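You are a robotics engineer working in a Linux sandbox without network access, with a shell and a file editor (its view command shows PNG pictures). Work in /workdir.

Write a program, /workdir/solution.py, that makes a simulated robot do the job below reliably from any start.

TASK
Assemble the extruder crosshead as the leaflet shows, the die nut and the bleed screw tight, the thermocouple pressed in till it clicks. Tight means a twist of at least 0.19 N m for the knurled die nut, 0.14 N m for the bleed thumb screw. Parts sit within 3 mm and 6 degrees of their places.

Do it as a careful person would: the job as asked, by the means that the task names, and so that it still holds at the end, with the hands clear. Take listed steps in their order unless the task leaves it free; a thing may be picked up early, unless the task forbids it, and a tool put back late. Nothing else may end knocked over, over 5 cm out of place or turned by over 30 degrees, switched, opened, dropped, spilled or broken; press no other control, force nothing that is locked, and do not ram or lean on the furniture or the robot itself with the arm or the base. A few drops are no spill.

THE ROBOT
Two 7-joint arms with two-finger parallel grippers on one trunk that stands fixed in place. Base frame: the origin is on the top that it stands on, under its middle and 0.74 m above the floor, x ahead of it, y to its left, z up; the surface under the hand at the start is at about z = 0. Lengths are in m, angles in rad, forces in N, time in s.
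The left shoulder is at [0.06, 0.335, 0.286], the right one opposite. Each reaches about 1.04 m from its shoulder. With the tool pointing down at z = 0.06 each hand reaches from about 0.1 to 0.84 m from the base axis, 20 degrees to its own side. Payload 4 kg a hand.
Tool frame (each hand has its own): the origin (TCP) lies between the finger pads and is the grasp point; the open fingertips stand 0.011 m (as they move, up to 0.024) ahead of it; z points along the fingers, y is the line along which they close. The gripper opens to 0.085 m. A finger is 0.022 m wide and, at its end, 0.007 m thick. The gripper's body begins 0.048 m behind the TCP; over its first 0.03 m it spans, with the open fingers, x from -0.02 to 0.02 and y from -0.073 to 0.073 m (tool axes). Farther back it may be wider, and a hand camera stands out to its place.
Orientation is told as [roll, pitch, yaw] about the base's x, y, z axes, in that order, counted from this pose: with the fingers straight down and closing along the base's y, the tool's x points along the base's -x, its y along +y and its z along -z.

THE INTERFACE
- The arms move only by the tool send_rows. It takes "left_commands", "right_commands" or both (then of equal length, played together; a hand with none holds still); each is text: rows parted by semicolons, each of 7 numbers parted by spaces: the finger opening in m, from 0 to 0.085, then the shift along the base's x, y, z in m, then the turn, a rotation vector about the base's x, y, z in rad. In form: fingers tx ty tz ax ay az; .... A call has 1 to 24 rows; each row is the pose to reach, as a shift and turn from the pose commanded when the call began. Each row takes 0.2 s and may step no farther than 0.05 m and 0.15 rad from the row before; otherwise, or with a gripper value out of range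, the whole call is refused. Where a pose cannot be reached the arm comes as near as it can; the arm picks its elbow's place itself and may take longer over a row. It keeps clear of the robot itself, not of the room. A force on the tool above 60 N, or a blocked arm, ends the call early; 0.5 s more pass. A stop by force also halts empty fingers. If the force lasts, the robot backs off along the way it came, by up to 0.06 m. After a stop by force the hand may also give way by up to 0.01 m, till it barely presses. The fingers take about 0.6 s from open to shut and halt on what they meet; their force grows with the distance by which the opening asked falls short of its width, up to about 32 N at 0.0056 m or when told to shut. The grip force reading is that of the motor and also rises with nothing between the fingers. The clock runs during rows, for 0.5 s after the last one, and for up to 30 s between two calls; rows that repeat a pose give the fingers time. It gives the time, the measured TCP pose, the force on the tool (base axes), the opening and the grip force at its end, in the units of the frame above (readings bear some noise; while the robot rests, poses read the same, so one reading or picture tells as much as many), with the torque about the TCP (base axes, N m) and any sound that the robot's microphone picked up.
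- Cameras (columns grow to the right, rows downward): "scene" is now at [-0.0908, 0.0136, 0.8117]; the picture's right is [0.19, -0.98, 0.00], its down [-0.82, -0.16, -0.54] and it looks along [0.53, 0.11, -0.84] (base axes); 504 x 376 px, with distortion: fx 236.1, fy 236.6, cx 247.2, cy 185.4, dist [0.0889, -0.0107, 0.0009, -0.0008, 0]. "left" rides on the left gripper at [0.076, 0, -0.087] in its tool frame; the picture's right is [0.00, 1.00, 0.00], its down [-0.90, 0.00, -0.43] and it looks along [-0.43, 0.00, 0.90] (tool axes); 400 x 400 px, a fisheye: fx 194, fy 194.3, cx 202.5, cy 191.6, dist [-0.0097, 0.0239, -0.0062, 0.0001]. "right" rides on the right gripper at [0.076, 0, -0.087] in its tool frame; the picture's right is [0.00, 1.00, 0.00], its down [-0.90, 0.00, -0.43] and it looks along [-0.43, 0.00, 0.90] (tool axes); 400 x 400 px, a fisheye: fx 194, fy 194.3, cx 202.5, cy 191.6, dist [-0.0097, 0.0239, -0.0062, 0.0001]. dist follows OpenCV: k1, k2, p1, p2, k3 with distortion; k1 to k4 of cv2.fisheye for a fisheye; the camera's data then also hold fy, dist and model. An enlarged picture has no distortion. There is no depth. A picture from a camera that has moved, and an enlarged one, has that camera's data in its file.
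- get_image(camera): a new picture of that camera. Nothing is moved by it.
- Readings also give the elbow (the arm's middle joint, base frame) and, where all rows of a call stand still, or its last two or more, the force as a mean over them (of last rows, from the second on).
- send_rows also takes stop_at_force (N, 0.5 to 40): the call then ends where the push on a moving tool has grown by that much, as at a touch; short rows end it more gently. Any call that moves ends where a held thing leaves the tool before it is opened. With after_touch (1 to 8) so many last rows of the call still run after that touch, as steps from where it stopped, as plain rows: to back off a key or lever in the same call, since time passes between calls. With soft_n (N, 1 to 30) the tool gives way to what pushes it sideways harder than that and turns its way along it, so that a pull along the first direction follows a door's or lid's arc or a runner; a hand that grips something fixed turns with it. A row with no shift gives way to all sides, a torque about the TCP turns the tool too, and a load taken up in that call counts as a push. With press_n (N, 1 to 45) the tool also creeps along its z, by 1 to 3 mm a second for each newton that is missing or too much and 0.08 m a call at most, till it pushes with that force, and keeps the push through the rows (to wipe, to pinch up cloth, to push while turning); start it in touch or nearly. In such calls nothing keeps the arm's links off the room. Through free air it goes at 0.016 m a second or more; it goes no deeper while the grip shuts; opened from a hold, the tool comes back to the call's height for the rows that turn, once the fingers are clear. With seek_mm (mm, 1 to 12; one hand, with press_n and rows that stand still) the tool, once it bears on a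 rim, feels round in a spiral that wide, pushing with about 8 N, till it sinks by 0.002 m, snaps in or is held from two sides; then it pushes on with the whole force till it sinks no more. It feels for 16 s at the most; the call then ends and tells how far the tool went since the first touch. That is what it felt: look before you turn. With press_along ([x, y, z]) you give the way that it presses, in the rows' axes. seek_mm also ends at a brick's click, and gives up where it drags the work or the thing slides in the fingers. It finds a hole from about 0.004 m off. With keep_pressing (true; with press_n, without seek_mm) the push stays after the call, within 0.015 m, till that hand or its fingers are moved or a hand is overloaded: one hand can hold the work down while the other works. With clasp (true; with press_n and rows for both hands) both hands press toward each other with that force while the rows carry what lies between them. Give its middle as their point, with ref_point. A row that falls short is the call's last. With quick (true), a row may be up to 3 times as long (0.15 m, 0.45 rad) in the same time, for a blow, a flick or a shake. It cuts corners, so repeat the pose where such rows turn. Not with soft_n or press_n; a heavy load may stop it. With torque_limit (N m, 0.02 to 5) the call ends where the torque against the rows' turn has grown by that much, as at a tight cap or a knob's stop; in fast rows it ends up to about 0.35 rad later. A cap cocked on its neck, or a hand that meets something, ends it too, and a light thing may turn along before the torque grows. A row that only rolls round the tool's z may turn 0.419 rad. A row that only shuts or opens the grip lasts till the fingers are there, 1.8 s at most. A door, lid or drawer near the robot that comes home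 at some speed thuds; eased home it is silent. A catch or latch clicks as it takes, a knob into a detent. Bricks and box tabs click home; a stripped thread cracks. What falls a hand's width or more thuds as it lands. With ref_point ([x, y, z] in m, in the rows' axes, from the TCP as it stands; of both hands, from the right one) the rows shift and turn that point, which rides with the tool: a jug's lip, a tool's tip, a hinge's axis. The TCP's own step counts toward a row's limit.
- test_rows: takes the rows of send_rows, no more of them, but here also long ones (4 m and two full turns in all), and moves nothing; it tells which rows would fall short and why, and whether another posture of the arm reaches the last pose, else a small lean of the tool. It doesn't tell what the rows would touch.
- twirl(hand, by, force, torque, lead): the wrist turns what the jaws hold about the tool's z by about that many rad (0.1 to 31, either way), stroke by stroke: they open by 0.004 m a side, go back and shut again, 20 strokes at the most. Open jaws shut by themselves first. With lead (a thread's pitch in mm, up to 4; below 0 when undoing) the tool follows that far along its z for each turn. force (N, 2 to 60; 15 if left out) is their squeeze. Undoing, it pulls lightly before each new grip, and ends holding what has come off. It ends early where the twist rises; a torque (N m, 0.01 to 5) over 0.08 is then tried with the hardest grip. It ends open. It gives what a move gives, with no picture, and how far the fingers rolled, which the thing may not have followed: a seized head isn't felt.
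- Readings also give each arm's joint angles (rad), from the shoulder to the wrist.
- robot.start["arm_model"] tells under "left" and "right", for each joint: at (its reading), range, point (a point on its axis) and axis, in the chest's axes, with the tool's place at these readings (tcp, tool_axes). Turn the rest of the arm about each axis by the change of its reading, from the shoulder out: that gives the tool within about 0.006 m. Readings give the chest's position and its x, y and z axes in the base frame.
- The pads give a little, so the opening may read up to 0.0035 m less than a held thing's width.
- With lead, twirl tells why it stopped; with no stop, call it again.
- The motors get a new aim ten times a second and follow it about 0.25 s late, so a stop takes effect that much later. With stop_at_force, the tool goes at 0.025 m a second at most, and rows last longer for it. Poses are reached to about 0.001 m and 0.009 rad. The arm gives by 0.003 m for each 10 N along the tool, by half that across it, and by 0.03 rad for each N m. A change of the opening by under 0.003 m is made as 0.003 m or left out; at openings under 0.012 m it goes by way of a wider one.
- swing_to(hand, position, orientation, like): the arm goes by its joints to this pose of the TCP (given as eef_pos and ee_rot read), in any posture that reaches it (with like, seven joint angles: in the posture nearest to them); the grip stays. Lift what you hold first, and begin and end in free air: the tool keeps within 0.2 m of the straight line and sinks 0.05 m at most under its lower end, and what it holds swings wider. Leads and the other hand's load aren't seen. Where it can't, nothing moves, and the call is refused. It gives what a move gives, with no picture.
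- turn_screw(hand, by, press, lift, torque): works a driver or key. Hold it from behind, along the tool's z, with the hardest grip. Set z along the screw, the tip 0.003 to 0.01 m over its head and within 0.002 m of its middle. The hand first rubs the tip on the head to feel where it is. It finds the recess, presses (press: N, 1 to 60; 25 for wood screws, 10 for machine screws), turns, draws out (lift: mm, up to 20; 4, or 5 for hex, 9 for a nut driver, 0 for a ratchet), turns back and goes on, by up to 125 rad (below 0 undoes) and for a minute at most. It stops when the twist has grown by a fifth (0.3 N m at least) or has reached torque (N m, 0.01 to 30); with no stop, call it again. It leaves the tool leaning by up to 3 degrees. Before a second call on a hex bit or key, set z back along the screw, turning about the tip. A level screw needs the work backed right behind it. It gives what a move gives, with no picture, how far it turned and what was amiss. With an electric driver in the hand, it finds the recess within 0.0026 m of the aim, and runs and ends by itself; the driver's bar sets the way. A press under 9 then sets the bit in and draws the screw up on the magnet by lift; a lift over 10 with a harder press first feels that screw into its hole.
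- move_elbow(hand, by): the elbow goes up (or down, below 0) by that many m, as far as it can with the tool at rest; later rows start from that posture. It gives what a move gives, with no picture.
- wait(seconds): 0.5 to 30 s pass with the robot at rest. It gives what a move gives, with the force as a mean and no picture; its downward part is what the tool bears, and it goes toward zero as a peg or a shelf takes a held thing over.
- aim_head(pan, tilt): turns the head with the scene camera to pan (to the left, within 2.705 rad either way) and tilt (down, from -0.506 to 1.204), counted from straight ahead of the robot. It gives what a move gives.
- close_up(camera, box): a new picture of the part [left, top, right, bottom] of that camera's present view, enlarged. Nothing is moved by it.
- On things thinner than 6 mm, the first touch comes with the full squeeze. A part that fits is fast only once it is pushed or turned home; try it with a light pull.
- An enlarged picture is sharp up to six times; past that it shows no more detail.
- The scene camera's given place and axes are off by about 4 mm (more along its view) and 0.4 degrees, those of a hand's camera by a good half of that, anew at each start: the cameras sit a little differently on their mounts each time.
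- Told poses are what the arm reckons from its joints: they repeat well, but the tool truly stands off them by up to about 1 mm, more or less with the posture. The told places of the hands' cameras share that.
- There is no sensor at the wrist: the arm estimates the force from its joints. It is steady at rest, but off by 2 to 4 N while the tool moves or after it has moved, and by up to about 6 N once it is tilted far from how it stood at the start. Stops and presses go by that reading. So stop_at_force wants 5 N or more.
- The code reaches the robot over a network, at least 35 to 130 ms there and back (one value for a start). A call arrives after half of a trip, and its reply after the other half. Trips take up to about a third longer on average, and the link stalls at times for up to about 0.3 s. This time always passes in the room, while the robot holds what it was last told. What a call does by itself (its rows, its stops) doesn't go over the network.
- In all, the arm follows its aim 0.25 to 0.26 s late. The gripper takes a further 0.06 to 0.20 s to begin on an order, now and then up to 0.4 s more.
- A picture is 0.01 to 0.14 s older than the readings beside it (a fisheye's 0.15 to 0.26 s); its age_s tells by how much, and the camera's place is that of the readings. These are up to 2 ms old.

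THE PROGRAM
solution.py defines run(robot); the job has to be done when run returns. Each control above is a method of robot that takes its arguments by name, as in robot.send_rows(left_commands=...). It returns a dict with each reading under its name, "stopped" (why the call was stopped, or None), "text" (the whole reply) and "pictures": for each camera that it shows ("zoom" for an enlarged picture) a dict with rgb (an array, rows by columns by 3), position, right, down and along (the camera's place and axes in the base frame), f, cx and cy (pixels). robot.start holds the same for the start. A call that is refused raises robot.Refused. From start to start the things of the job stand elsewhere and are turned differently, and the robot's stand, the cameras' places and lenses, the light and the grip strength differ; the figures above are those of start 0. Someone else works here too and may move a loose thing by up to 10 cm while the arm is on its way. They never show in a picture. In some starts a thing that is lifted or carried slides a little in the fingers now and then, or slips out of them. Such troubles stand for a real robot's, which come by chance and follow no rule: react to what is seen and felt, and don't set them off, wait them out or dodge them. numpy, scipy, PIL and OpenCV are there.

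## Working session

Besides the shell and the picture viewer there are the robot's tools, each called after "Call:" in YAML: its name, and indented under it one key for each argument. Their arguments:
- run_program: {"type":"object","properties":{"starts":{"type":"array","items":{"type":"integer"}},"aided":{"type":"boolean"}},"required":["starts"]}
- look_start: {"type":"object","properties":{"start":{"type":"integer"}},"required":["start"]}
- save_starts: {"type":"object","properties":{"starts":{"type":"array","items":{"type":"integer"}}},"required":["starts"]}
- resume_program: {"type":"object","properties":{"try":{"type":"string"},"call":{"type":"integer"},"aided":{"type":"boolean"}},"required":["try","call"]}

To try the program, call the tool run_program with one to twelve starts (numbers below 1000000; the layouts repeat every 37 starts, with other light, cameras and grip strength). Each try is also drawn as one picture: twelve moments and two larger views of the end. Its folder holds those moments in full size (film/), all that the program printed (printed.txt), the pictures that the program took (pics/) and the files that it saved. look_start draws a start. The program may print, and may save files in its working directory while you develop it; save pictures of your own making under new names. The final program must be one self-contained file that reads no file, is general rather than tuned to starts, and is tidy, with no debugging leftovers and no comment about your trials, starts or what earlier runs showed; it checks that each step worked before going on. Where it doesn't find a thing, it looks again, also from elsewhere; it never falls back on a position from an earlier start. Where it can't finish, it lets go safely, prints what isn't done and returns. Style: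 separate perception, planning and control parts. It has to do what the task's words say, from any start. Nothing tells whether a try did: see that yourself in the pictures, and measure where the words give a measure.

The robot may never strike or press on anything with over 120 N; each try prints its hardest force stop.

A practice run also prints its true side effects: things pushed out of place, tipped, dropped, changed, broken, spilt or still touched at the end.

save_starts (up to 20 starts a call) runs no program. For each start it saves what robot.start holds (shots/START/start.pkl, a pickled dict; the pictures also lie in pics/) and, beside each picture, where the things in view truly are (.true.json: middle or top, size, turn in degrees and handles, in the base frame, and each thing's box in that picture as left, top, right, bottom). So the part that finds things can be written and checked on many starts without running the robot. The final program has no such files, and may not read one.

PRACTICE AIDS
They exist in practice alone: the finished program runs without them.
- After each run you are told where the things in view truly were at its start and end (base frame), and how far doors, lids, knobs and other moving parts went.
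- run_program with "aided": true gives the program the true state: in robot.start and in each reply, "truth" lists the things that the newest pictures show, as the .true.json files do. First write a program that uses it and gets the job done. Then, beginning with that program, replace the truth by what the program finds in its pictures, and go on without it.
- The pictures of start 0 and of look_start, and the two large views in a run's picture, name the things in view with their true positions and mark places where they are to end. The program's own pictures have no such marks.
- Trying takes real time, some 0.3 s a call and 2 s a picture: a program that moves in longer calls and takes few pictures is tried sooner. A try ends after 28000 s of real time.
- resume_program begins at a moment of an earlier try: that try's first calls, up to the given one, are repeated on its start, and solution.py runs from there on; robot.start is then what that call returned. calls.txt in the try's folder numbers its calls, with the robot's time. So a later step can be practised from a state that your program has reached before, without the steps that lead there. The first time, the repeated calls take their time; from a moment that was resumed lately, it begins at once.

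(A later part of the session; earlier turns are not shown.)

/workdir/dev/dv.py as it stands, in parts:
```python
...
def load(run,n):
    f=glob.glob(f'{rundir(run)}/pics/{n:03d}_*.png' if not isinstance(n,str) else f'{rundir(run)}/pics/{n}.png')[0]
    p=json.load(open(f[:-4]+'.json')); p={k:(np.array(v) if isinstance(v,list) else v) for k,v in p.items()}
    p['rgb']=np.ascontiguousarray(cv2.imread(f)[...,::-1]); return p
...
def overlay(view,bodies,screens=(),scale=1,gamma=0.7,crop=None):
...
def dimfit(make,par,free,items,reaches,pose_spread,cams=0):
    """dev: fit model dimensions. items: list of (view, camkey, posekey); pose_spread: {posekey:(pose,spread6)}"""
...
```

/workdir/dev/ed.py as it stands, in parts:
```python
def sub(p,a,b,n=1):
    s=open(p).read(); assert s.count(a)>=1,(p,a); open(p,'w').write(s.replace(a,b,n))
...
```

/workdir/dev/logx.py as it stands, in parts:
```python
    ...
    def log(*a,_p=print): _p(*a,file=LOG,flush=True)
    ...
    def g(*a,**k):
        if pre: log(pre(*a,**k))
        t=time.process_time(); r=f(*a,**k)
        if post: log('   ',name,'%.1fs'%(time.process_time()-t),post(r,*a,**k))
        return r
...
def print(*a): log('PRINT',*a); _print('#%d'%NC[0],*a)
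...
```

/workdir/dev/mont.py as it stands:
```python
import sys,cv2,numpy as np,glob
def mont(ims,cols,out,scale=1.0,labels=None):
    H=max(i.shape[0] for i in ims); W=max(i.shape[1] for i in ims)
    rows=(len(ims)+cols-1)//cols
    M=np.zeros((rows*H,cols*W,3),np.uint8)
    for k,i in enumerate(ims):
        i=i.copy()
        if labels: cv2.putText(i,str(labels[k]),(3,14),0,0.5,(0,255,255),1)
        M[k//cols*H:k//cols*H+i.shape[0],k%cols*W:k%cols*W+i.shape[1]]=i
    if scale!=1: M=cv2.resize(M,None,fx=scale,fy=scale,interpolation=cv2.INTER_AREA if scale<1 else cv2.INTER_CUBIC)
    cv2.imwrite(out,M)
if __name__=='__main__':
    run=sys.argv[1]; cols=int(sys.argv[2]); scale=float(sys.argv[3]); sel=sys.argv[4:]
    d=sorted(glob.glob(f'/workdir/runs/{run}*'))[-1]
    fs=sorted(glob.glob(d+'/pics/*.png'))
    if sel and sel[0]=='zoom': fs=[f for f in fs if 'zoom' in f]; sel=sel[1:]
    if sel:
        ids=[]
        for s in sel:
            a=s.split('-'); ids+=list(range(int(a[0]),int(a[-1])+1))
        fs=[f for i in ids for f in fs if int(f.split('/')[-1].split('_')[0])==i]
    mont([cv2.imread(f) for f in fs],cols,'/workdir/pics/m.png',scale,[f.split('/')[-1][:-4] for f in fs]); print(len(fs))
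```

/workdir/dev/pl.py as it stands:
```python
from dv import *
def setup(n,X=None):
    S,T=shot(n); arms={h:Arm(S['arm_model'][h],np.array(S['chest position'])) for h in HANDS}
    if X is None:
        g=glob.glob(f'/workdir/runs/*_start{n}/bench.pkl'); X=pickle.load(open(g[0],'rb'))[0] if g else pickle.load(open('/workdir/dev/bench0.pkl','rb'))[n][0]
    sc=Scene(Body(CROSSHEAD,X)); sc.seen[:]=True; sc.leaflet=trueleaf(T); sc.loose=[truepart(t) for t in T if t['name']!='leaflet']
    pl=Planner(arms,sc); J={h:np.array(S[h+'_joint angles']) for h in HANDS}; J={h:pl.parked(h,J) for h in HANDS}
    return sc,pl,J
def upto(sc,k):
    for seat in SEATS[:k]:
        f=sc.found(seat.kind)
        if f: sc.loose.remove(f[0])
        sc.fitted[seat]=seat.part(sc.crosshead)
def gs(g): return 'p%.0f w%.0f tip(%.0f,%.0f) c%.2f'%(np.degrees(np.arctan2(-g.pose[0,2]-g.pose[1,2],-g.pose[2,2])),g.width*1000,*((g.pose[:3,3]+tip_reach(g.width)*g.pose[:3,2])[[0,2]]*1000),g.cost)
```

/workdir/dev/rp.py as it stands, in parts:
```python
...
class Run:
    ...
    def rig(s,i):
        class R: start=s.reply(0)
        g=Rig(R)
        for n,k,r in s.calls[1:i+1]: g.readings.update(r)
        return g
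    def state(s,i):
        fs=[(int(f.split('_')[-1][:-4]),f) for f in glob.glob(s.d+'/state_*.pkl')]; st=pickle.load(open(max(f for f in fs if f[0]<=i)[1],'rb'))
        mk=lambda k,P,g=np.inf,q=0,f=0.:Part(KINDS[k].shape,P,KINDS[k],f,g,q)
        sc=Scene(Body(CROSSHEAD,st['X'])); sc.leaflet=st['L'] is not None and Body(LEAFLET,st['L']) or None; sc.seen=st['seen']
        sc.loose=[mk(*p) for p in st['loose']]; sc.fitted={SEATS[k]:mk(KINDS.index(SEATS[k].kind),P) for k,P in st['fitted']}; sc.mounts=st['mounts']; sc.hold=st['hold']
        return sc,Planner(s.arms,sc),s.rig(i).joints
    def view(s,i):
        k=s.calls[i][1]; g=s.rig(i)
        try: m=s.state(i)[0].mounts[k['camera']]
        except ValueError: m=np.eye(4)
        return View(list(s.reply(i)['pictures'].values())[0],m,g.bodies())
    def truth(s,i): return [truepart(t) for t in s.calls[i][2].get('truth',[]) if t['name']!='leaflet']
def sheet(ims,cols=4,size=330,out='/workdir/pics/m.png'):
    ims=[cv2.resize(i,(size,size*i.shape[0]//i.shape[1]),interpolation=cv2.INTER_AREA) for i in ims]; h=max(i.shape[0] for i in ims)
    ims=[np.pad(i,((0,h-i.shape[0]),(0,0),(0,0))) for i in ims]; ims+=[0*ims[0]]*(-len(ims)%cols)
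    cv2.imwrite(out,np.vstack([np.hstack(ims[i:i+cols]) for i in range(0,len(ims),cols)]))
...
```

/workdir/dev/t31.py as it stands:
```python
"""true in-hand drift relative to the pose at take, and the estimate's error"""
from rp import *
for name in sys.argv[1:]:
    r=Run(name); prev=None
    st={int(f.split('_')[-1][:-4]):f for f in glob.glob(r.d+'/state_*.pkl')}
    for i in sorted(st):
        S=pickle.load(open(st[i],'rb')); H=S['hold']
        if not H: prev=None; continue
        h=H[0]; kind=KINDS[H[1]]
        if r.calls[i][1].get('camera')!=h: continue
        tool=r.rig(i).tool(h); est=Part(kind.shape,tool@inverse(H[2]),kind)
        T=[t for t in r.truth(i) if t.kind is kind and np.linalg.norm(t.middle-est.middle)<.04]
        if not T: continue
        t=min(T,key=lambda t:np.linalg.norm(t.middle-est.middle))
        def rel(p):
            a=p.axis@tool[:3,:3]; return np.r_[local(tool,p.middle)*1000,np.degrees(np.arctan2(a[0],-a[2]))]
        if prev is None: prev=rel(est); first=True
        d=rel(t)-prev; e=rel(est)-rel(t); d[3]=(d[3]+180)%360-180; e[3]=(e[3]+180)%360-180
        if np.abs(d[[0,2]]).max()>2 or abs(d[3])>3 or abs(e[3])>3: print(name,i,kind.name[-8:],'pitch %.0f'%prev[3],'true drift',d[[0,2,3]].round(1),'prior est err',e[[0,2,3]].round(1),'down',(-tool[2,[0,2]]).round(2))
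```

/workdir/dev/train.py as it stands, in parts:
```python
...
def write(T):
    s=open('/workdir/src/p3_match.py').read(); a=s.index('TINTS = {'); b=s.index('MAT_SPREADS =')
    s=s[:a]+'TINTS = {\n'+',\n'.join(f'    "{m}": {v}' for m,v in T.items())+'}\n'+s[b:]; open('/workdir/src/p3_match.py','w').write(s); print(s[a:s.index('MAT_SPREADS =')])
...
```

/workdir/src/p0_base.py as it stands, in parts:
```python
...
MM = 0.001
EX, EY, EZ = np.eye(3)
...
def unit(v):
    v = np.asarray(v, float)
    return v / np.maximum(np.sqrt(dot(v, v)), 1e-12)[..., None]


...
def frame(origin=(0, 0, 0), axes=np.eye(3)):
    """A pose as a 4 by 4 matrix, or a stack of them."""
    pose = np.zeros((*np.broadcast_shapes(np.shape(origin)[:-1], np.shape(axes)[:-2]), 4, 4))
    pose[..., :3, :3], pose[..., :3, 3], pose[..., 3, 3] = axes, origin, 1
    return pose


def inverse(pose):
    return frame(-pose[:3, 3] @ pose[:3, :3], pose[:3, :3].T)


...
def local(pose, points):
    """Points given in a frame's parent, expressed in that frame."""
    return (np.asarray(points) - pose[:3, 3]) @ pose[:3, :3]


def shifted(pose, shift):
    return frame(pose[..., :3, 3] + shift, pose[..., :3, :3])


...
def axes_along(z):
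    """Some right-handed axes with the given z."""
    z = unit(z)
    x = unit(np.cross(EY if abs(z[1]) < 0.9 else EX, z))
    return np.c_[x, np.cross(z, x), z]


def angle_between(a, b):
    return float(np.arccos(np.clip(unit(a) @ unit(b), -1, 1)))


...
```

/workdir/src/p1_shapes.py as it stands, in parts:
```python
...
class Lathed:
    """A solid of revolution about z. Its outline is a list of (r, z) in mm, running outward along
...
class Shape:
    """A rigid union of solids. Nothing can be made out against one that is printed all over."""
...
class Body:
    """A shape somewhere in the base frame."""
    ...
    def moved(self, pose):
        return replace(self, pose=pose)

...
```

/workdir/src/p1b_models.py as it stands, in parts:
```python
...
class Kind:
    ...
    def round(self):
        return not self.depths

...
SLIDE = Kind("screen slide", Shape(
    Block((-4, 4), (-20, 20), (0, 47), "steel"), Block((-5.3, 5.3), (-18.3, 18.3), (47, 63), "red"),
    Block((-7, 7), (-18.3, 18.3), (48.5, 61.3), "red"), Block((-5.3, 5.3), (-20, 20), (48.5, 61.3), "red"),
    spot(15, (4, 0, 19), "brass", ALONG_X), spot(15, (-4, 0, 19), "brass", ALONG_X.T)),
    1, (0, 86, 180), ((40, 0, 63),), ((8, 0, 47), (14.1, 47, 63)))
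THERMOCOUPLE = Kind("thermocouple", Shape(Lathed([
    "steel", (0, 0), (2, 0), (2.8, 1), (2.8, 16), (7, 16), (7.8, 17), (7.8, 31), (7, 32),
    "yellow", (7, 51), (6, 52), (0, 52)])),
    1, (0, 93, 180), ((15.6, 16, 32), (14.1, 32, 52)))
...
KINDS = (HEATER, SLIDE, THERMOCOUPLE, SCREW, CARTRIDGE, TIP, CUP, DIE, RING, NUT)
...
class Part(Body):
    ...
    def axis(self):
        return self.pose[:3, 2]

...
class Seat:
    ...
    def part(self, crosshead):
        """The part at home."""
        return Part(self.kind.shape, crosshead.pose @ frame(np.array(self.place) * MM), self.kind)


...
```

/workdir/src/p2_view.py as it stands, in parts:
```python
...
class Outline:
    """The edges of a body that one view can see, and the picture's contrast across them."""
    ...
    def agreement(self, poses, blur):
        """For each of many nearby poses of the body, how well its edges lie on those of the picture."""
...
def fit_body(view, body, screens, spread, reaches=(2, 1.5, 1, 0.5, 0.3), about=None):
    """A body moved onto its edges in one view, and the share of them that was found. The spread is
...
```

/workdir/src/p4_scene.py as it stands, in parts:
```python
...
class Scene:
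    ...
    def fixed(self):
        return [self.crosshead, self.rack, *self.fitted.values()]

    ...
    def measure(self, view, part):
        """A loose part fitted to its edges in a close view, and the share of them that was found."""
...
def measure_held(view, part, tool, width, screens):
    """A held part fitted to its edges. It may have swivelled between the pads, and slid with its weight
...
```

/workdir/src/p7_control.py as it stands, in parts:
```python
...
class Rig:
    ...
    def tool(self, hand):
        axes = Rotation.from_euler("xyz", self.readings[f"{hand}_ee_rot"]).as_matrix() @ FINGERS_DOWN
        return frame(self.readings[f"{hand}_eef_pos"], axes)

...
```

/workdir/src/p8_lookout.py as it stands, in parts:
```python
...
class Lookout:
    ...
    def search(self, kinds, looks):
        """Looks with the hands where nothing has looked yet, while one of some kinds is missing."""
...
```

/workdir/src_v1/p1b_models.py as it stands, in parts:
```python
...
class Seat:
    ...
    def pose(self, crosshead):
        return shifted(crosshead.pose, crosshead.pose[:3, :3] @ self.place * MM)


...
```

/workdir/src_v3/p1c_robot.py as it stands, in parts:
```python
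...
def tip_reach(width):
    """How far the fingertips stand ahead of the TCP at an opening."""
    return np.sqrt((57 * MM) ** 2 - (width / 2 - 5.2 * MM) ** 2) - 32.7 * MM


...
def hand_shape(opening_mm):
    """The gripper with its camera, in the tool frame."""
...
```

```bash
cd /workdir/dev; export OMP_NUM_THREADS=1 OPENBLAS_NUM_THREADS=1; python3 - <<'E'
import re
s=open('t31.py').read()
s=s.replace("        d=rel(t)-prev;","""        h_=unit(np.cross(tool[:3,1],EZ)); tz=t.axis[2]; c=t.middle
        cands=[t.moved(frame(c-a*kind.height/2,axes_along(a))) for a in (sg*np.sqrt(1-tz*tz)*h_+tz*EZ for sg in (1,-1))]
        t=min(cands,key=lambda p:abs((rel(p)[3]-prev[3]+180)%360-180))
        d=rel(t)-prev;""")
open('t31.py','w').write(s)
E
python3 t31.py $(ls ../runs | grep "^01[123]") | cut -c1-130; grep -h "measure_held" ../runs/01[23]*/log.txt | wc -l; grep -n "measure_held" ../runs/013_start12/log.txt | tail -4
```

```text
012_start3 129 e heater pitch -45 true drift [ 0.8 -2.3 -0.3] prior est err [ 0.  -0.   1.2] down [0.7  0.72]
012_start4 131 en slide pitch 15 true drift [ 2.  -5.7  0.1] prior est err [-2.   5.7 -0.1] down [-0.26  0.97]
012_start4 134 en slide pitch 15 true drift [ 1.7 -5.9  0.2] prior est err [-2.1  6.2 -0.1] down [-0.26  0.97]
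012_start4 136 en slide pitch 15 true drift [ 1.7 -5.7  0.2] prior est err [-2.2  5.8  0.4] down [-0.26  0.97]
012_start6 190 en slide pitch 15 true drift [ 1.2 -5.6 -0.1] prior est err [-1.2  5.6  0.1] down [-0.26  0.97]
012_start6 194 en slide pitch 15 true drift [ 1.5 -5.5 -0. ] prior est err [-2.2  5.4  0.7] down [-0.28  0.96]
012_start6 196 en slide pitch 15 true drift [ 1.3 -5.6  0.1] prior est err [-2.2  5.5  0.2] down [-0.26  0.97]
012_start6 265 mocouple pitch -60 true drift [3.2 1.8 0.8] prior est err [-3.2 -1.8 -0.8] down [-0.54  0.84]
012_start6 269 mocouple pitch -60 true drift [ 2.9  1.5 -0.1] prior est err [-5.7  6.7  3.2] down [0.84 0.54]
012_start6 271 mocouple pitch -60 true drift [3.7 1.1 1.1] prior est err [-6.   8.3 -4.3] down [0.89 0.46]
012_start6 275 mocouple pitch -60 true drift [ 1.7 -2.7 -1.5] prior est err [-3.7 12.3 -2. ] down [0.89 0.45]
012_start6 277 mocouple pitch -60 true drift [ 1.3 -1.9 -5.1] prior est err [-0.5  1.6 -8.1] down [0.96 0.29]
012_start6 360 artridge pitch 45 true drift [ 0.1 -0.8  0.6] prior est err [ 0.4  3.1 -7. ] down [-0.62  0.78]
012_start6 364 artridge pitch 45 true drift [ 1.4 -0.7 -2.1] prior est err [-0.6  2.6 -3.8] down [-0.63  0.78]
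012_start6 366 artridge pitch 45 true drift [ 1.6 -0.2 -1.6] prior est err [-0.2  0.8 -4. ] down [-0.63  0.77]
012_start6 370 artridge pitch 45 true drift [ 0.2 -3.5  2.9] prior est err [ 1.5  4.  -8.3] down [-0.65  0.76]
012_start6 372 artridge pitch 45 true drift [-0.1 -4.1  3.3] prior est err [ 1.5  4.  -7.9] down [-0.65  0.76]
012_start6 378 artridge pitch 45 true drift [ 1.8 -3.4  1.2] prior est err [-0.3  3.2 -5.1] down [-0.66  0.75]
012_start6 421 uide tip pitch 0 true drift [0.3 0.2 0.1] prior est err [-4.5  6.4 -3.1] down [0.05 1.  ]
012_start7 116 e heater pitch 30 true drift [ 2.8 -0.2 -4.2] prior est err [-4.   0.2  6. ] down [-0.53  0.85]
012_start7 118 e heater pitch 30 true drift [ 2.7 -0.3 -4.7] prior est err [-3.9  0.1  5.8] down [-0.52  0.85]
012_start7 134 en slide pitch 15 true drift [ 4.1 -5.3 -0.1] prior est err [-4.1  5.3  0.1] down [-0.26  0.97]
012_start7 137 en slide pitch 15 true drift [ 3.3 -4.5  0.4] prior est err [-2.   5.4 -0.9] down [-0.25  0.97]
012_start7 139 en slide pitch 15 true drift [ 3.6 -5.4 -0.2] prior est err [-2.3  6.7 -0.1] down [-0.26  0.97]
012_start7 183 mocouple pitch -45 true drift [0.5 1.6 1.8] prior est err [ -6.1   9.4 -10. ] down [0.8 0.6]
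012_start7 276 artridge pitch 0 true drift [ 3.1 -4.1 -1.9] prior est err [-3.1  4.1  1.9] down [0.03 1.  ]
012_start7 280 artridge pitch 0 true drift [ 3.2 -3.  -2.1] prior est err [-0.8 -0.3  0. ] down [0.04 1.  ]
012_start7 282 artridge pitch 0 true drift [ 3.3 -3.2 -2. ] prior est err [-0.7 -0.7 -0.2] down [0.03 1.  ]
012_start7 300 uide tip pitch 0 true drift [ 1.2 -0.6  0. ] prior est err [-4.6  5.4 -3.1] down [0.05 1.  ]
013_start12 147 en slide pitch 0 true drift [ 0.1 -6.3  0. ] prior est err [-0.1  6.3  0. ] down [-0.  1.]
013_start12 150 en slide pitch 0 true drift [ 0.5 -5.6  0.1] prior est err [-0.7  5.6  0. ] down [-0.  1.]
013_start12 152 en slide pitch 0 true drift [-0.1 -5.8  0.1] prior est err [0.1 5.9 0.1] down [-0.  1.]
013_start12 215 mocouple pitch -45 true drift [-0.2 -0.4  1.5] prior est err [-1.8  0.3  8.8] down [0.57 0.82]
013_start12 217 mocouple pitch -45 true drift [ 0.6 -0.5  1.4] prior est err [-3.   0.2  9.2] down [0.57 0.82]
013_start18 129 en slide pitch -15 true drift [-1.8 -6.2 -0.3] prior est err [1.8 6.2 0.3] down [0.26 0.96]
013_start18 132 en slide pitch -15 true drift [-2.4 -6.3 -0.3] prior est err [1.9 6.1 0.3] down [0.26 0.96]
013_start18 134 en slide pitch -15 true drift [-2.5 -6.  -0.8] prior est err [1.7 6.2 0.9] down [0.26 0.97]
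013_start21 128 en slide pitch -0 true drift [ 0.9 -5.4  0. ] prior est err [-0.9  5.4  0. ] down [0. 1.]
013_start21 131 en slide pitch -0 true drift [ 1.1 -5.4  0.4] prior est err [-0.3  5.9 -0.6] down [0.01 1.  ]
013_start21 133 en slide pitch -0 true drift [ 0.2 -5.1 -0.2] prior est err [0.6 5.6 0.1] down [0. 1.]
013_start21 311 uide tip pitch 0 true drift [ 1.1  0.1 -3. ] prior est err [-1.1 -0.1  3. ] down [-0.  1.]
013_start29 140 en slide pitch -30 true drift [-4.3 -4.7 -0.2] prior est err [4.3 4.7 0.2] down [0.5  0.86]
013_start29 143 en slide pitch -30 true drift [-3.4 -4.2 -0.2] prior est err [2.9 4.4 1. ] down [0.49 0.87]
013_start29 145 en slide pitch -30 true drift [-3.1 -5.2 -0.7] prior est err [2.3 5.6 1.9] down [0.48 0.88]
013_start3 92 e heater pitch -0 true drift [-0.8 11.7  1.8] prior est err [  0.8 -11.7  -1.8] down [0. 1.]
013_start3 95 e heater pitch -0 true drift [-0.9 12.2  0.9] prior est err [ 1. -1. -1.] down [0. 1.]
013_start3 97 e heater pitch -0 true drift [-0.8 11.2 -0.9] prior est err [0.8 0.3 1.2] down [-0.  1.]
013_start3 153 en slide pitch -45 true drift [-4.1 -3.7  0.2] prior est err [ 4.1  3.7 -0.2] down [0.7  0.71]
013_start3 156 en slide pitch -45 true drift [-3.7 -3.5 -0.9] prior est err [3.8 3.7 1.3] down [0.71 0.71]
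013_start3 158 en slide pitch -45 true drift [-3.5 -3.9 -0.3] prior est err [3.8 4.1 0.8] down [0.7  0.72]
013_start3 180 mocouple pitch -60 true drift [0.  1.1 0.1] prior est err [-4.5  2.  20. ] down [0.64 0.77]
013_start3 182 mocouple pitch -60 true drift [-0.1  0.5  0.8] prior est err [-4.4  2.6 19.2] down [0.65 0.76]
013_start4 127 en slide pitch 15 true drift [ 1.4 -5.4  0.1] prior est err [-1.4  5.4 -0.1] down [-0.26  0.97]
013_start4 130 en slide pitch 15 true drift [ 1.8 -5.2  0.6] prior est err [-2.2  5.1 -0.3] down [-0.27  0.96]
013_start4 132 en slide pitch 15 true drift [ 2.2 -5.6  0. ] prior est err [-2.8  5.4  0.3] down [-0.26  0.97]
013_start4 151 mocouple pitch 120 true drift [ 0.3  0.3 -0.8] prior est err [ 0.8  0.3 11. ] down [-0.6  0.8]
290
234:    measure_held 0.2s [-0.3 -0.1 -0. ]/[ 0.   0.4 -0. ] sup 0.88
321:    measure_held 0.1s [ 4.4 -0.  -0.8]/[ -0.  -10.3   0. ] sup 0.80
335:    measure_held 0.1s [-0.3  0.1 -0.2]/[-0.1 -0.2  0. ] sup 0.56
339:    measure_held 0.1s [0.  0.3 0. ]/[-0.1  0.2  0.1] sup 0.74
```

```bash
cd /workdir/dev; export OMP_NUM_THREADS=1 OPENBLAS_NUM_THREADS=1; cat > t32.py <<'E'
from rp import *
ims=[]
for name,i in (('013_start3',176),('013_start12',205),('013_start4',151),('012_start6',421)):
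    r=Run(name)
    while r.calls[i][0]!='close_up': i-=1
    v=r.view(i); g=r.rig(i); h=r.calls[i][1]['camera']; sc,_,_=r.state(i); H=sc.hold; kind=KINDS[H[1]]
    tool=g.tool(h); est=Part(kind.shape,tool@inverse(H[2]),kind)
    screens=[*sc.fixed(),Body(hand_shape(round(H[3]/MM)-4),tool)]
    m,s=measure_held(v,est,tool,H[3],sc.fixed())
    about = frame(tool[:3, 3] + (tip_reach(H[3]) - 10 * MM) * tool[:3, 2], tool[:3, :3])
    k,s0=fit_body(v,est,screens,(0.7 * MM, 0.7 * MM, 0.7 * MM, 0.008, 0.02, 0.008),about=about)
    print(name,i,s0,s,(local(tool,k.middle)-local(tool,est.middle))*1000,(local(tool,m.middle)-local(tool,est.middle))*1000)
    for b in (est,k,m): ims.append(cv2.resize(overlay(v,[b],screens,2,crop=400),(260,400)))
cv2.imwrite('../pics/m.png',np.vstack([np.hstack(ims[:6]),np.hstack(ims[6:])]))
E
python3 t32.py
```

```text
013_start3 176 0.44565217391304346 0.6463414634146342 [-0.1696  0.6268  0.0599] [-4.457   0.4076  3.0864]
013_start12 205 0.5684210526315789 0.8 [-0.0956 -0.0819  0.2204] [-2.0302 -0.0039 -0.1439]
013_start4 151 0.868421052631579 0.868421052631579 [0.0168 0.6577 0.1447] [0.0168 0.6577 0.1447]
012_start6 421 0.8088235294117647 0.8088235294117647 [-0.17    0.1727 -0.2384] [-0.17    0.1727 -0.2384]
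```

View /workdir/pics/m.png

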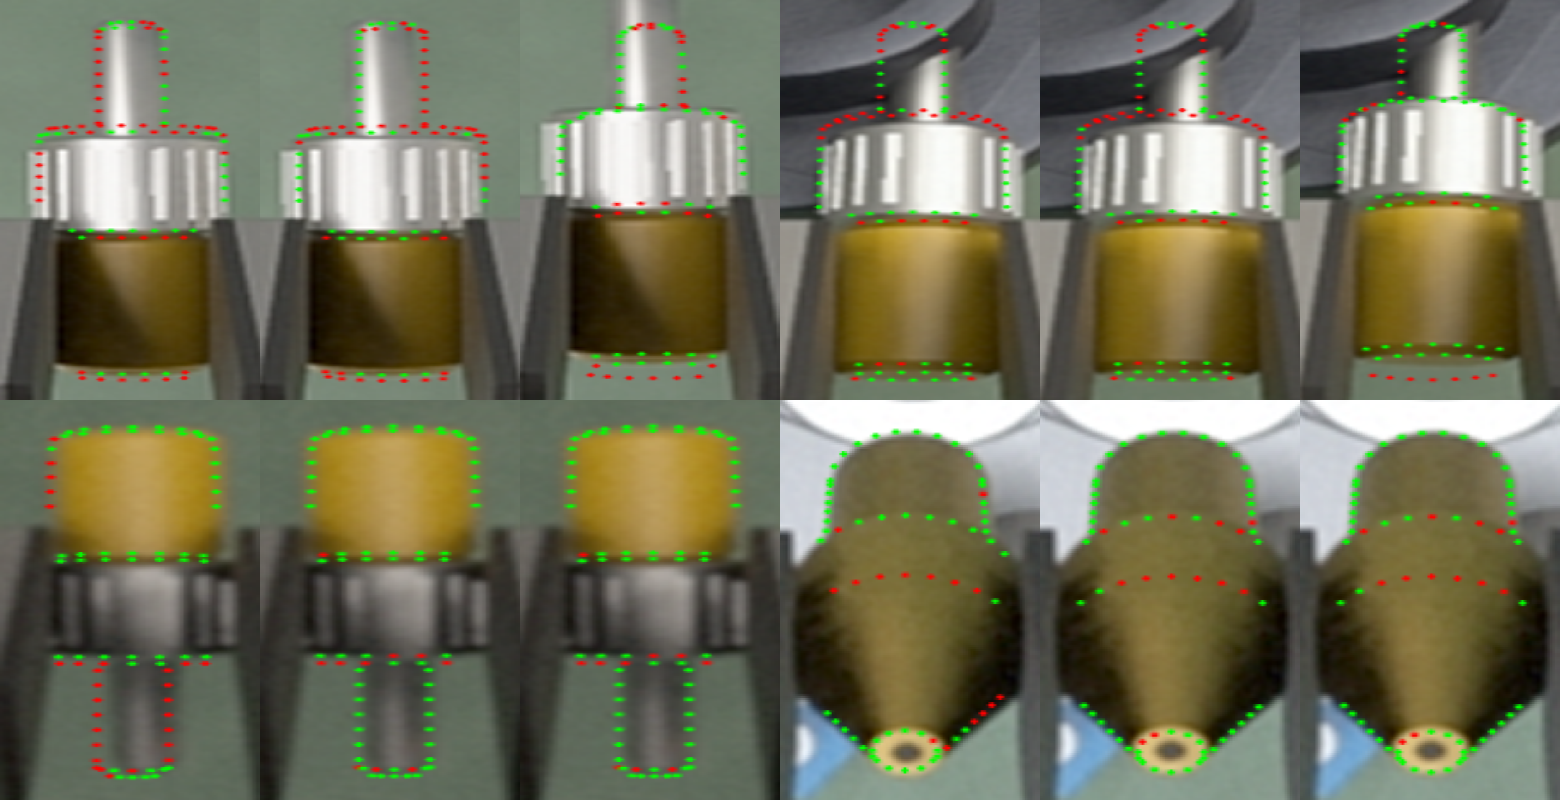

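```bash
cd /workdir/dev; export OMP_NUM_THREADS=1 OPENBLAS_NUM_THREADS=1; grep -h "^    lower" ../runs/01[123]*/log.txt | awk '{k=$3" "$4; v=$NF; if (NF==4) k=$3; a[k]=a[k]" "v} END{for(k in a) print k":"a[k]}' | cut -c1-260; grep -h "went since the first touch" ../runs/01[123]*/log.txt | cut -c45-; grep -n "def dimfit" -A32 dv.py
```

```text
thermocouple: 16.0 1.8 8.9 8.6 1.6 1.5 1.3
die cup: -1.3 -0.8 -0.5 -1.6
extrusion die: -1.0 -0.6 0.2 -0.5
guide tip: -3.9 -5.3 -0.7 0.1
flow cartridge: 53.1 43.1 39.6 -0.5 -0.2 -0.2 -0.3
screen slide: -1.4 -0.6 -1.8 -0.9 -1.0 0.1 -0.0 -0.4 -0.1
cartridge heater: -1.4 -0.5 -1.2 0.5 -5.9 -0.6 -0.3 2.1 -0.8 -3.4 -1.5 -6.0 0.3 -0.0 -1.7 36.8 -2.6 -0.2 -0.6 -0.1 -0.2 0.1 0.2 0.5 -0.4 -0.2 -0.2 -0.2 0.3 -0.2 -0.1 -0.0 0.3 -0.4 0.3 -0.1 -0.2 -0.5 -0.2 -0.3 0.3 -0.4 -0.6 -0.2 0.0 0.4 0.0
bleed screw: 7.7 8.8 7.8 8.6
die nut: 8.2 8.6 8.3 7.6
thrust ring: -0.9 -0.3 -0.6 -0.9
touch: [-0.0055, 0.0, -0.0406]
ouch: [-0.0013, 0.0017, -0.0008]
ouch: [-0.0008, -0.0009, -0.0416]
touch: [-0.0006, 0.0002, -0.0029]
touch: [-0.001, 0.0008, -0.0026]
ouch: [0.0013, 0.0041, -0.0008]
ouch: [-0.0065, -0.0001, -0.0109]
ouch: [-0.0045, 0.0, -0.0139]
touch: [-0.0026, 0.0001, -0.002]
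touch: [-0.0027, 0.0, -0.0396]
touch: [0.003, -0.0023, -0.0078]
touch: [0.0017, 0.0036, -0.0196]
ouch: [-0.0031, 0.0029, -0.0104]
touch: [0.0122, -0.0017, -0.0152]
39:def dimfit(make,par,free,items,reaches,pose_spread,cams=0):
40-    """dev: fit model dimensions. items: list of (view, camkey, posekey); pose_spread: {posekey:(pose,spread6)}"""
41-    pk=list(pose_spread); ck=sorted({c for _,c,_ in items if c is not None}); par=dict(par)
42-    poses={k:v[0] for k,v in pose_spread.items()}; mounts={c:np.eye(4) for c in ck}; mounts[None]=np.eye(4)
43-    acc=np.zeros(6*len(pk)+6*len(ck)+len(free))
44-    sp=np.r_[np.concatenate([pose_spread[k][1] for k in pk]),np.tile([.002]*3+[.004]*3,len(ck)),[2.0]*len(free)]
45-    for reach in reaches:
46-        sh=make(par); lines=[]
47-        for v,c,k in items: v.pose=v.told@mounts[c]; lines.append(Outline(v,Body(sh,poses[k]),getattr(v,'screens',()),reach))
48-        off,w=map(np.concatenate,zip(*(l.matches() for l in lines))); scale=np.concatenate([np.full(len(l.points),max(.5,l.reach/4)) for l in lines])
49-        J=np.zeros((len(off),len(sp))); i0=0
50-        alt=[make({**par,f:par[f]+0.02}) for f in free]
51-        for l,(v,c,k) in zip(lines,items):
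52-            s=slice(i0,i0+len(l.points)); i0=s.stop
53-            if not len(l.points): continue
54-            def d(pts,P,C): return ((v.project(placed(P,pts),C)-l.pixels)*l.normals).sum(1)
55-            for j in range(6):
56-                e=np.zeros(6); a=6*pk.index(k)+j; e[j]=sp[a]*.01; J[s,a]=d(l.points,nudged(poses[k],e),v.pose)/.01
57-                if c is not None: a=6*len(pk)+6*ck.index(c)+j; e[j]=sp[a]*.01; J[s,a]=d(l.points,poses[k],nudged(v.pose,e))/.01
58-            from scipy.spatial import cKDTree
59-            eye=local(poses[k],v.eye); spc=max(4*l.grain,.8*MM)
60-            for j,a in enumerate(alt):
61-                p,t=a.edges(eye,spc); i=cKDTree(p).query(l.points)[1]; dd=p[i]-l.points; dd-=t[i]*(dd*t[i]).sum(1)[:,None]
62-                dd[np.linalg.norm(dd,axis=1)>5e-5]=0
63-                J[s,len(sp)-len(free)+j]=d(l.points+dd,poses[k],v.pose)/.01
64-        ch=np.zeros(len(sp))
65-        for _ in range(8):
66-            r=off-J@ch; tr=0.1*w/(scale**2+r**2)/(1+(r/(3*scale))**2); H=J.T*tr@J+np.eye(len(sp)); ch=np.linalg.solve(H,J.T*tr@off-acc/sp)
67-        ch*=sp; acc+=ch
68-        for i,k in enumerate(pk): poses[k]=nudged(poses[k],ch[6*i:6*i+6])
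69-        for i,c in enumerate(ck): mounts[c]=nudged(mounts[c],ch[6*len(pk)+6*i:][:6])
70-        for i,f in enumerate(free): par[f]+=ch[len(sp)-len(free)+i]
71-    sd=np.sqrt(np.diag(np.linalg.inv(H)))*sp
```

```bash
cd /workdir/dev; export OMP_NUM_THREADS=1 OPENBLAS_NUM_THREADS=1; sed -n 72,75p dv.py; cat > t33.py <<'E'
from rp import *
import re
items=[];ps={};ims=[]
for name in sorted(n for n in os.listdir('../runs') if n[:3] in('011','012','013')):
    L=open(f'../runs/{name}/log.txt').read().split('\n'); r=None
    for j,l in enumerate(L):
        if l.startswith('    measure ') and 'ther[' in l and 'close_up' in L[j-1]:
            i=int(re.search(r'#(\d+)',L[j-1]).group(1)); r=r or Run(name); v=r.view(i); sc,_,_=r.state(i)
            P=[p for p in sc.loose if p.kind is THERMOCOUPLE]
            if not P: continue
            p,s=sc.measure(v,P[0])
            if s>.45 and len(items)<24:
                k=len(ps); ps[k]=(p.pose,None); items.append((v,None,k))
                ax=p.axis; side=unit(np.cross(ax,v.eye-p.middle))
                ims.append(overlay(v,[p],[],2,crop=300)); print(name,i,round(s,2),round(np.degrees(angle_between(p.axis,v.eye-p.middle))))
                ps[k]=(p.pose,np.array([.001,.001,.001,.01,.01,1e-4]))
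def make(d): return Shape(Lathed(["steel",(0,0),(d['pr']-.7,0),(d['pr'],.7),(d['pr'],d['c0']),(d['cr']-.5,d['c0']),(d['cr'],d['c0']+.5),(d['cr'],d['c1']),(d['yr'],d['c1']),"yellow",(d['yr'],d['h']-.8),(d['yr']-.8,d['h']),(0,d['h'])]))
par=dict(pr=2.8,c0=17.5,cr=7.8,c1=31.8,yr=7,h=52)
print(dimfit(make,par,list(par),items,[.002,.0015,.001,.001,.0005,.0005,.0003],ps)[0])
sheet([np.pad(i,((0,300-i.shape[0]),(0,300-i.shape[1]),(0,0))) for i in ims[:12]],6,260)
E
python3 t33.py
```

```text
    print('rms px',np.sqrt(np.median(r[w>.5]**2)),' '.join('%s=%.2f(%.2f)'%(f,par[f],sd[len(sp)-len(free)+i]) for i,f in enumerate(free)))
    for v,c,k in items: v.pose=v.told@mounts[c]
    return par,poses,mounts
KEY=dict(zip(['heater','slide','thermo','screw','flow','tip','cup','extrusion','ring','nut'],KINDS))
012_start6 210 0.74 113
012_start7 151 0.58 72
012_start7 172 0.65 81
013_start12 201 0.62 81
013_start21 146 0.72 65
013_start21 166 0.76 39
013_start3 172 0.57 91
013_start3 1305 0.54 78
013_start4 143 0.49 86
013_start4 163 0.69 38
rms px 0.5714378451705348 pr=2.88(0.05) c0=17.29(0.13) cr=7.28(0.04) c1=31.58(0.13) yr=6.96(0.03) h=50.71(0.15)
{'pr': np.float64(2.883125261137651), 'c0': np.float64(17.291690654599165), 'cr': np.float64(7.281866588465308), 'c1': np.float64(31.578497206419502), 'yr': np.float64(6.960782650009763), 'h': np.float64(50.70953070210842)}
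```

View /workdir/pics/m.png

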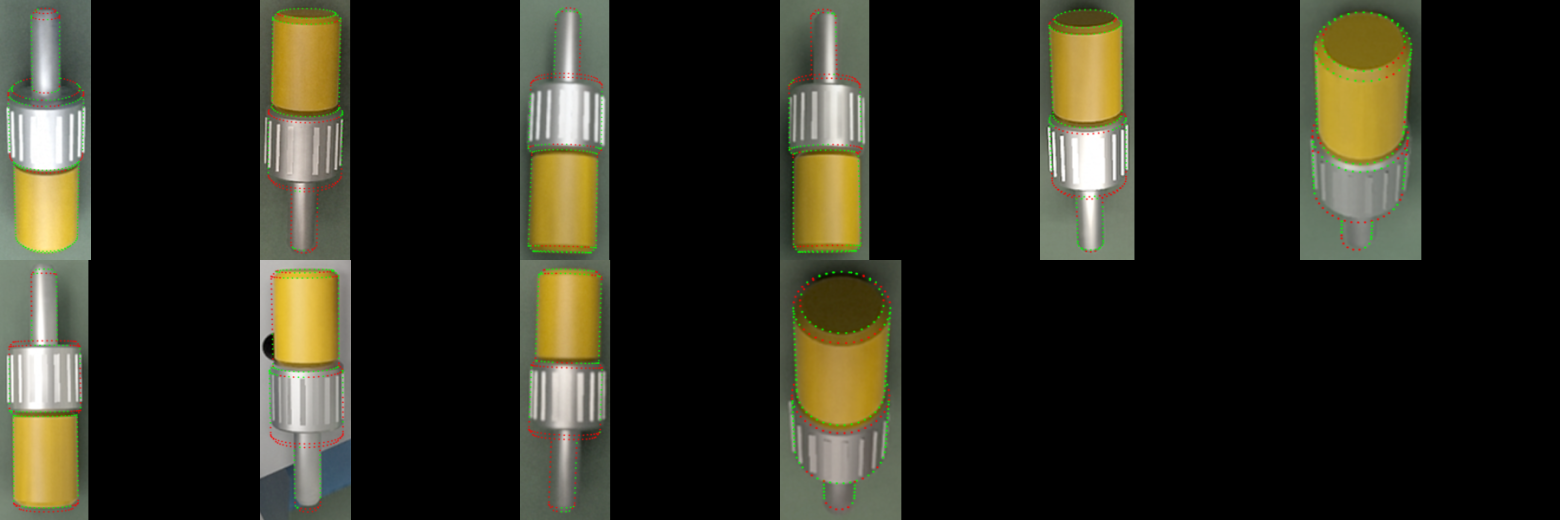

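```bash
cd /workdir/dev; export OMP_NUM_THREADS=1 OPENBLAS_NUM_THREADS=1; cat >> t33.py <<'E'
def test(o):
    sh=Shape(Lathed(o)); out=[]
    for v,_,k in items:
        b,s=fit_body(v,Body(sh,ps[k][0]),[],(2*MM,2*MM,.5*MM,.02,.02,.05)); out.append(s)
    print(np.round(out,2),round(np.mean(out),3))
test(["steel", (0, 0), (2, 0), (2.8, 1), (2.8, 16), (7, 16), (7.8, 17), (7.8, 31), (7, 32),"yellow", (7, 51), (6, 52), (0, 52)])
for cr in (7.3,7.5,7.8):
  for top in (51.4,52):
    print(cr,top,end=' ')
    test(["steel", (0, 0), (1.9, 0), (2.9, 1.2), (2.9, 18), (6.7, 18), (cr, 19), (cr, 31), (7, 32),"yellow", (7, top-.9), (6.2, top), (0, top)])
test(["steel", (0, 0), (1.9, 0), (2.9, 1.2), (2.9, 18), (7.4, 18), (7.4, 32), (7, 32),"yellow", (7, 51.2), (6.3, 52), (0, 52)])
test(["steel", (0, 0), (1.9, 0), (2.9, 1.2), (2.9, 18), (6.7, 18), (7.4, 18.8), (7.4, 31.4), (6.5, 32.2),"yellow", (7, 33), (7, 51.2), (6.3, 52), (0, 52)])
E
python3 t33.py | tail -9
```

```text
[0.55 0.44 0.41 0.55 0.61 0.75 0.47 0.58 0.51 0.71] 0.558
7.3 51.4 [0.74 0.69 0.52 0.65 0.56 0.65 0.65 0.62 0.59 0.55] 0.622
7.3 52 [0.6  0.54 0.43 0.57 0.57 0.66 0.6  0.59 0.55 0.58] 0.571
7.5 51.4 [0.78 0.67 0.55 0.69 0.56 0.72 0.63 0.67 0.63 0.66] 0.654
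7.5 52 [0.62 0.55 0.47 0.59 0.58 0.69 0.6  0.61 0.62 0.68] 0.6
7.8 51.4 [0.72 0.66 0.62 0.62 0.59 0.73 0.62 0.68 0.59 0.69] 0.652
7.8 52 [0.59 0.53 0.45 0.6  0.54 0.71 0.58 0.61 0.52 0.67] 0.582
[0.52 0.59 0.38 0.62 0.62 0.71 0.61 0.6  0.66 0.65] 0.594
[0.55 0.53 0.41 0.68 0.55 0.74 0.55 0.56 0.59 0.7 ] 0.586
```

```bash
cd /workdir/dev; export OMP_NUM_THREADS=1 OPENBLAS_NUM_THREADS=1; python3 - <<'E'
s=open('t33.py').read(); s=s[:s.index('test(["steel", (0, 0), (2, 0)')]
s+='''
def make(d): return Shape(Lathed(["steel",(0,d['t']),(1.8,d['t']),(d['pr'],1.5),(d['pr'],d['c0']),(6.7,d['c0']),(d['cr'],d['c0']+1),(d['cr'],d['c1']-1),(d['yr'],d['c1']),"yellow",(d['yr'],d['hh']),(d['tr'],52),(0,52)]))
par=dict(t=.4,pr=2.9,c0=18.4,cr=7.6,c1=32.4,yr=7,hh=51.1,tr=6.2)
for k in ps: ps[k]=(fit_body(items[k][0],Body(make(par),ps[k][0]),[],(2*MM,2*MM,.5*MM,.02,.02,.05))[0].pose,ps[k][1])
dimfit(make,par,list(par),items,[.001,.001,.0005,.0005,.0003],ps)
test(["steel", (0, 0), (1.5, 0), (2.9, 1.6), (2.9, 18.4), (6.7, 18.4), (7.6, 19.4), (7.6, 31.5), (7, 32.5),"yellow", (7, 51.1), (6.2, 52), (0, 52)])
test(["steel", (0, 0), (1.9, 0), (2.9, 1.2), (2.9, 18), (6.7, 18), (7.6, 19), (7.6, 31), (7, 32),"yellow", (7, 50.5), (6.2, 51.4), (0, 51.4)])
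test(["steel", (0, 0), (1.9, 0), (2.9, 1.2), (2.9, 17.7), (6.7, 17.7), (7.6, 18.7), (7.6, 31), (7, 31.8),"yellow", (7, 50.3), (6.2, 51.2), (0, 51.2)])
'''
open('t33.py','w').write(s)
E
python3 t33.py | tail -4; grep -h "measure_seated.*thermoc" ../runs/013_start{4,21}/log.txt
```

```text
rms px 0.5223767936316516 t=0.95(0.20) pr=2.90(0.05) c0=18.44(0.09) cr=7.52(0.04) c1=32.86(0.07) yr=6.96(0.03) hh=50.81(0.08) tr=5.45(0.10)
[0.78 0.64 0.48 0.69 0.59 0.72 0.65 0.62 0.62 0.65] 0.643
[0.79 0.68 0.56 0.7  0.56 0.72 0.67 0.62 0.67 0.69] 0.664
[0.77 0.67 0.59 0.7  0.64 0.72 0.7  0.65 0.62 0.73] 0.679
    measure_seated 0.1s thermocouple [-0.1  0.   1.6]/[-0.2  0.   0. ] sup 0.98
    measure_seated 0.1s thermocouple [-0.1  0.   1.8]/[-0.1  0.1  0. ] sup 0.87
    measure_seated 0.1s thermocouple [-0.   0.2 -0.1]/[-0.6 -0.1 -0. ] sup 0.46
    measure_seated 0.1s thermocouple [0.1 0.  0.6]/[0.2 0.2 0. ] sup 0.96
```

```bash
cd /workdir/dev; export OMP_NUM_THREADS=1 OPENBLAS_NUM_THREADS=1; cp -r ../src ../src_v4; cat ed.py; python3 - <<'E'
from ed import *
sub(M,'''    "steel", (0, 0), (2, 0), (2.8, 1), (2.8, 16), (7, 16), (7.8, 17), (7.8, 31), (7, 32),
    "yellow", (7, 51), (6, 52), (0, 52)])),
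    1, (0, 93, 180), ((15.6, 16, 32), (14.1, 32, 52)))''','''    "steel", (0, 0.7), (1.9, 0.7), (2.9, 1.8), (2.9, 18.4), (6.7, 18.4), (7.6, 19.4), (7.6, 31.7), (7, 32.6),
    "yellow", (7, 50.9), (5.9, 52), (0, 52)])),
    1, (0, 93, 180), ((15.6, 18, 32), (14.1, 32, 52)))''')
E
cat > t34.py <<'E'
"""collect held views with the pose at take where truth shows no drift"""
from rp import *
out=[]
for name in sorted(n for n in os.listdir('../runs') if n[:3] in('011','012','013')):
    try: r=Run(name)
    except Exception as e: print(name,e); continue
    take=None; st={int(f.split('_')[-1][:-4]):f for f in glob.glob(r.d+'/state_*.pkl')}
    for i in sorted(st):
        S=pickle.load(open(st[i],'rb')); H=S['hold']
        if not H: take=None; continue
        h=H[0]; kind=KINDS[H[1]]
        if r.calls[i][1].get('camera')!=h: continue
        if take is None: take=H[2]
        tool=r.rig(i).tool(h); est=Part(kind.shape,tool@inverse(take),kind)
        T=[t for t in r.truth(i) if t.kind is kind and np.linalg.norm(t.middle-est.middle)<.04]
        if not T: continue
        t=min(T,key=lambda t:np.linalg.norm(t.middle-est.middle))
        c=t.pose[:3,3]+t.axis*kind.height/2
        d=local(tool,c)-local(tool,est.pose[:3,3]+est.axis*kind.height/2)
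        if kind is SLIDE: d=d+5.6*MM*(-est.axis@tool[:3,:3])
        if abs(np.arccos(t.axis[2])-np.arccos(np.clip(est.axis[2],-1,1)))>np.radians(2.5): continue
        out.append((name,i,H[1],take,H[3],d))
pickle.dump(out,open('held.pkl','wb')); print(len(out))
for o in out:
    if np.abs(o[5][[0,2]]).max()>.002: print(o[0],o[1],KINDS[o[2]].name,(o[5]*1000).round(1))
E
python3 t34.py
```

```text
def sub(p,a,b,n=1):
    s=open(p).read(); assert s.count(a)>=1,(p,a); open(p,'w').write(s.replace(a,b,n))
def between(p,a,b,new):
    s=open(p).read(); i=s.index(a); j=s.index(b,i) if b else len(s); open(p,'w').write(s[:i]+new+s[j:])
P0,P1,M,R,P2,P3,P4,P5,P6,P7,P8,P9=['/workdir/src/'+f+'.py' for f in 'p0_base p1_shapes p1b_models p1c_robot p2_view p3_match p4_scene p5_plan p6_planner p7_control p8_lookout p9_job'.split()]
279
012_start3 129 cartridge heater [ 0.8  0.  -2.3]
012_start4 131 screen slide [-0.9 -0.2  5. ]
012_start4 134 screen slide [-1.2 -0.4  4.9]
012_start4 136 screen slide [-1.2 -0.7  5.1]
012_start6 190 screen slide [-1.6  0.   5.1]
012_start6 194 screen slide [-1.5  0.   5.2]
012_start6 196 screen slide [-1.6  0.4  5.2]
012_start6 265 thermocouple [ 3.2 -0.3  1.8]
012_start6 269 thermocouple [ 2.9 -0.3  1.5]
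012_start6 271 thermocouple [ 3.7 -0.8  1.1]
012_start6 275 thermocouple [ 1.7  0.1 -2.7]
012_start6 378 flow cartridge [ 1.8 -0.7 -3.4]
012_start7 134 screen slide [1.2 0.8 5.4]
012_start7 137 screen slide [0.5 0.2 6.2]
012_start7 139 screen slide [0.7 0.1 5.4]
012_start7 276 flow cartridge [ 3.1 -0.6 -4.1]
012_start7 280 flow cartridge [ 3.2 -0.1 -3. ]
012_start7 282 flow cartridge [ 3.3 -0.1 -3.2]
013_start12 147 screen slide [0.1 0.4 4.8]
013_start12 150 screen slide [0.5 0.1 5.5]
013_start12 152 screen slide [-0.1 -0.1  5.3]
013_start18 129 screen slide [1.1 0.  4.5]
013_start18 132 screen slide [ 0.5 -0.3  4.4]
013_start18 134 screen slide [ 0.3 -0.2  4.7]
013_start21 128 screen slide [0.9 1.1 5.7]
013_start21 131 screen slide [1.  1.3 5.7]
013_start21 133 screen slide [0.2 0.7 6. ]
013_start29 140 screen slide [1.3 0.  4.9]
013_start29 143 screen slide [2.  0.7 5.5]
013_start29 145 screen slide [2.2 0.2 4.5]
013_start3 92 cartridge heater [-0.8  0.3 11.7]
013_start3 95 cartridge heater [-0.9  0.6 12.2]
013_start3 97 cartridge heater [-0.8  0.3 11.2]
013_start3 153 screen slide [3.7 0.2 4.1]
013_start3 156 screen slide [4.2 0.2 4.3]
013_start3 158 screen slide [4.3 0.5 4. ]
013_start4 127 screen slide [-1.5 -0.4  5.3]
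013_start4 130 screen slide [-1.2 -0.7  5.5]
013_start4 132 screen slide [-0.7 -0.8  5.2]
```

```bash
cd /workdir/dev; export OMP_NUM_THREADS=1 OPENBLAS_NUM_THREADS=1; sed -i '/if kind is SLIDE/d' t34.py; python3 t34.py | head -1; cat > t35.py <<'E'
from rp import *
D=pickle.load(open('held.pkl','rb')); RS={}; items=[]
for name,i,k,take,w,d in D:
    r=RS.setdefault(name,None) or Run(name); RS[name]=r
    h=r.calls[i][1]['camera']; tool=r.rig(i).tool(h); kind=KINDS[k]
    est=Part(kind.shape,tool@inverse(take),kind); real=np.abs(d[[0,2]]).max()>.0022
    items.append((name,i,r.view(i),tool,est,w,r.state(i)[0].fixed(),d*real*(1,0,1)))
def held2(view, part, tool, width, screens, lam=0.004, gain=0.12, sp=2.):
    screens = [*screens, Body(hand_shape(round(width / MM) - 4), tool)]
    about = frame(part.middle, tool[:3, :3])
    kept = fit_body(view, part, screens, (0.5 * MM, 0.7 * MM, 0.5 * MM, 0.008, 0.004, 0.008), about=about)
    steps = np.arange(-14, 14, 0.7) * MM
    slides = np.array([x * tool[:3, 0] + z * tool[:3, 2] for x, z in product(steps, steps)])
    poses = shifted(part.pose, slides)
    agree = Outline(view, part, screens, 0).agreement(poses, 0.6 * MM)
    agree = agree/max(agree.max(),1e-6) - lam * np.linalg.norm(slides,axis=1)/MM
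    moved = fit_body(view, part.moved(poses[agree.argmax()]), screens, (sp * MM, 0.7 * MM, sp * MM, 0.008, 0.004, 0.008), about=about)
    return moved if moved[1] > kept[1] + gain else kept
def evaluate(f,sel=slice(None,None,2)):
    rng=np.random.default_rng(1); E={0:[],1:[],2:[]}; t=time.process_time()
    for name,i,v,tool,est,w,fx,d in items[sel]:
        true=est.moved(shifted(est.pose,tool[:3,:3]@d))
        for mode in (0,1,2):
            a=rng.uniform(0,6.28); m=rng.uniform(2,6) if mode==1 else rng.uniform(3,12)
            off=0*EZ if mode==0 else m*MM*(np.cos(a)*tool[:3,0]+np.sin(a)*tool[:3,2]) if mode==1 else m*MM*unit(EZ-tool[2,1]*tool[:3,1])
            p,s=f(v,true.moved(shifted(true.pose,off)) if mode else est,tool,w,fx)
            e=(p.pose[:3,3]-true.pose[:3,3]); along=e@true.axis; lat=np.linalg.norm(e-along*true.axis)
            E[mode].append((lat/MM,abs(along)/MM,s,np.degrees(angle_between(p.axis,true.axis))))
            if mode==0 and (lat>.0018 or abs(along)>.003 or s<.3) : print('   ',name,i,est.kind.name,np.round(E[0][-1],2),d.round(4))
    for m in E:
        e=np.array(E[m]); print(m,'lat med %.2f >1.5: %d >3: %d | along med %.2f >3: %d | sup<.25 %d  ang>2 %d of %d'%(np.median(e[:,0]),(e[:,0]>1.5).sum(),(e[:,0]>3).sum(),np.median(e[:,1]),(e[:,1]>3).sum(),(e[:,2]<.25).sum(),(e[:,3]>2).sum(),len(e)))
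    print('t',time.process_time()-t)
if __name__=='__main__':
    evaluate(measure_held); evaluate(held2)
E
python3 t35.py
```

```text
279
    012_start6 271 thermocouple [3.68 0.63 0.74 6.06] [ 0.0037 -0.      0.0011]
    012_start6 378 flow cartridge [1.77 3.89 0.73 0.87] [ 0.0018 -0.     -0.0034]
    013_start3 97 cartridge heater [3.11 0.73 0.78 2.36] [-0.0008  0.      0.0112]
    013_start4 151 thermocouple [2.   0.96 0.83 4.05] [0. 0. 0.]
0 lat med 0.50 >1.5: 8 >3: 2 | along med 0.18 >3: 1 | sup<.25 0  ang>2 5 of 140
1 lat med 1.43 >1.5: 69 >3: 28 | along med 2.55 >3: 58 | sup<.25 4  ang>2 34 of 140
2 lat med 0.51 >1.5: 25 >3: 12 | along med 0.59 >3: 13 | sup<.25 0  ang>2 24 of 140
t 31.514070651
    012_start6 265 thermocouple [0.52 3.64 0.41 0.1 ] [ 0.0032 -0.      0.0018]
    012_start6 271 thermocouple [1.87 0.27 0.62 0.03] [ 0.0037 -0.      0.0011]
    012_start6 358 flow cartridge [0.4  5.57 0.85 0.21] [-0. -0. -0.]
    012_start6 378 flow cartridge [1.12 3.78 0.72 0.23] [ 0.0018 -0.     -0.0034]
    013_start3 182 thermocouple [2.17 1.08 0.93 0.17] [-0. -0.  0.]
    013_start4 151 thermocouple [2.13 1.16 0.77 0.03] [0. 0. 0.]
0 lat med 0.40 >1.5: 5 >3: 0 | along med 0.18 >3: 3 | sup<.25 0  ang>2 0 of 140
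1 lat med 0.76 >1.5: 17 >3: 3 | along med 0.86 >3: 4 | sup<.25 1  ang>2 0 of 140
2 lat med 0.68 >1.5: 17 >3: 5 | along med 0.71 >3: 7 | sup<.25 0  ang>2 0 of 140
t 34.998634987
```

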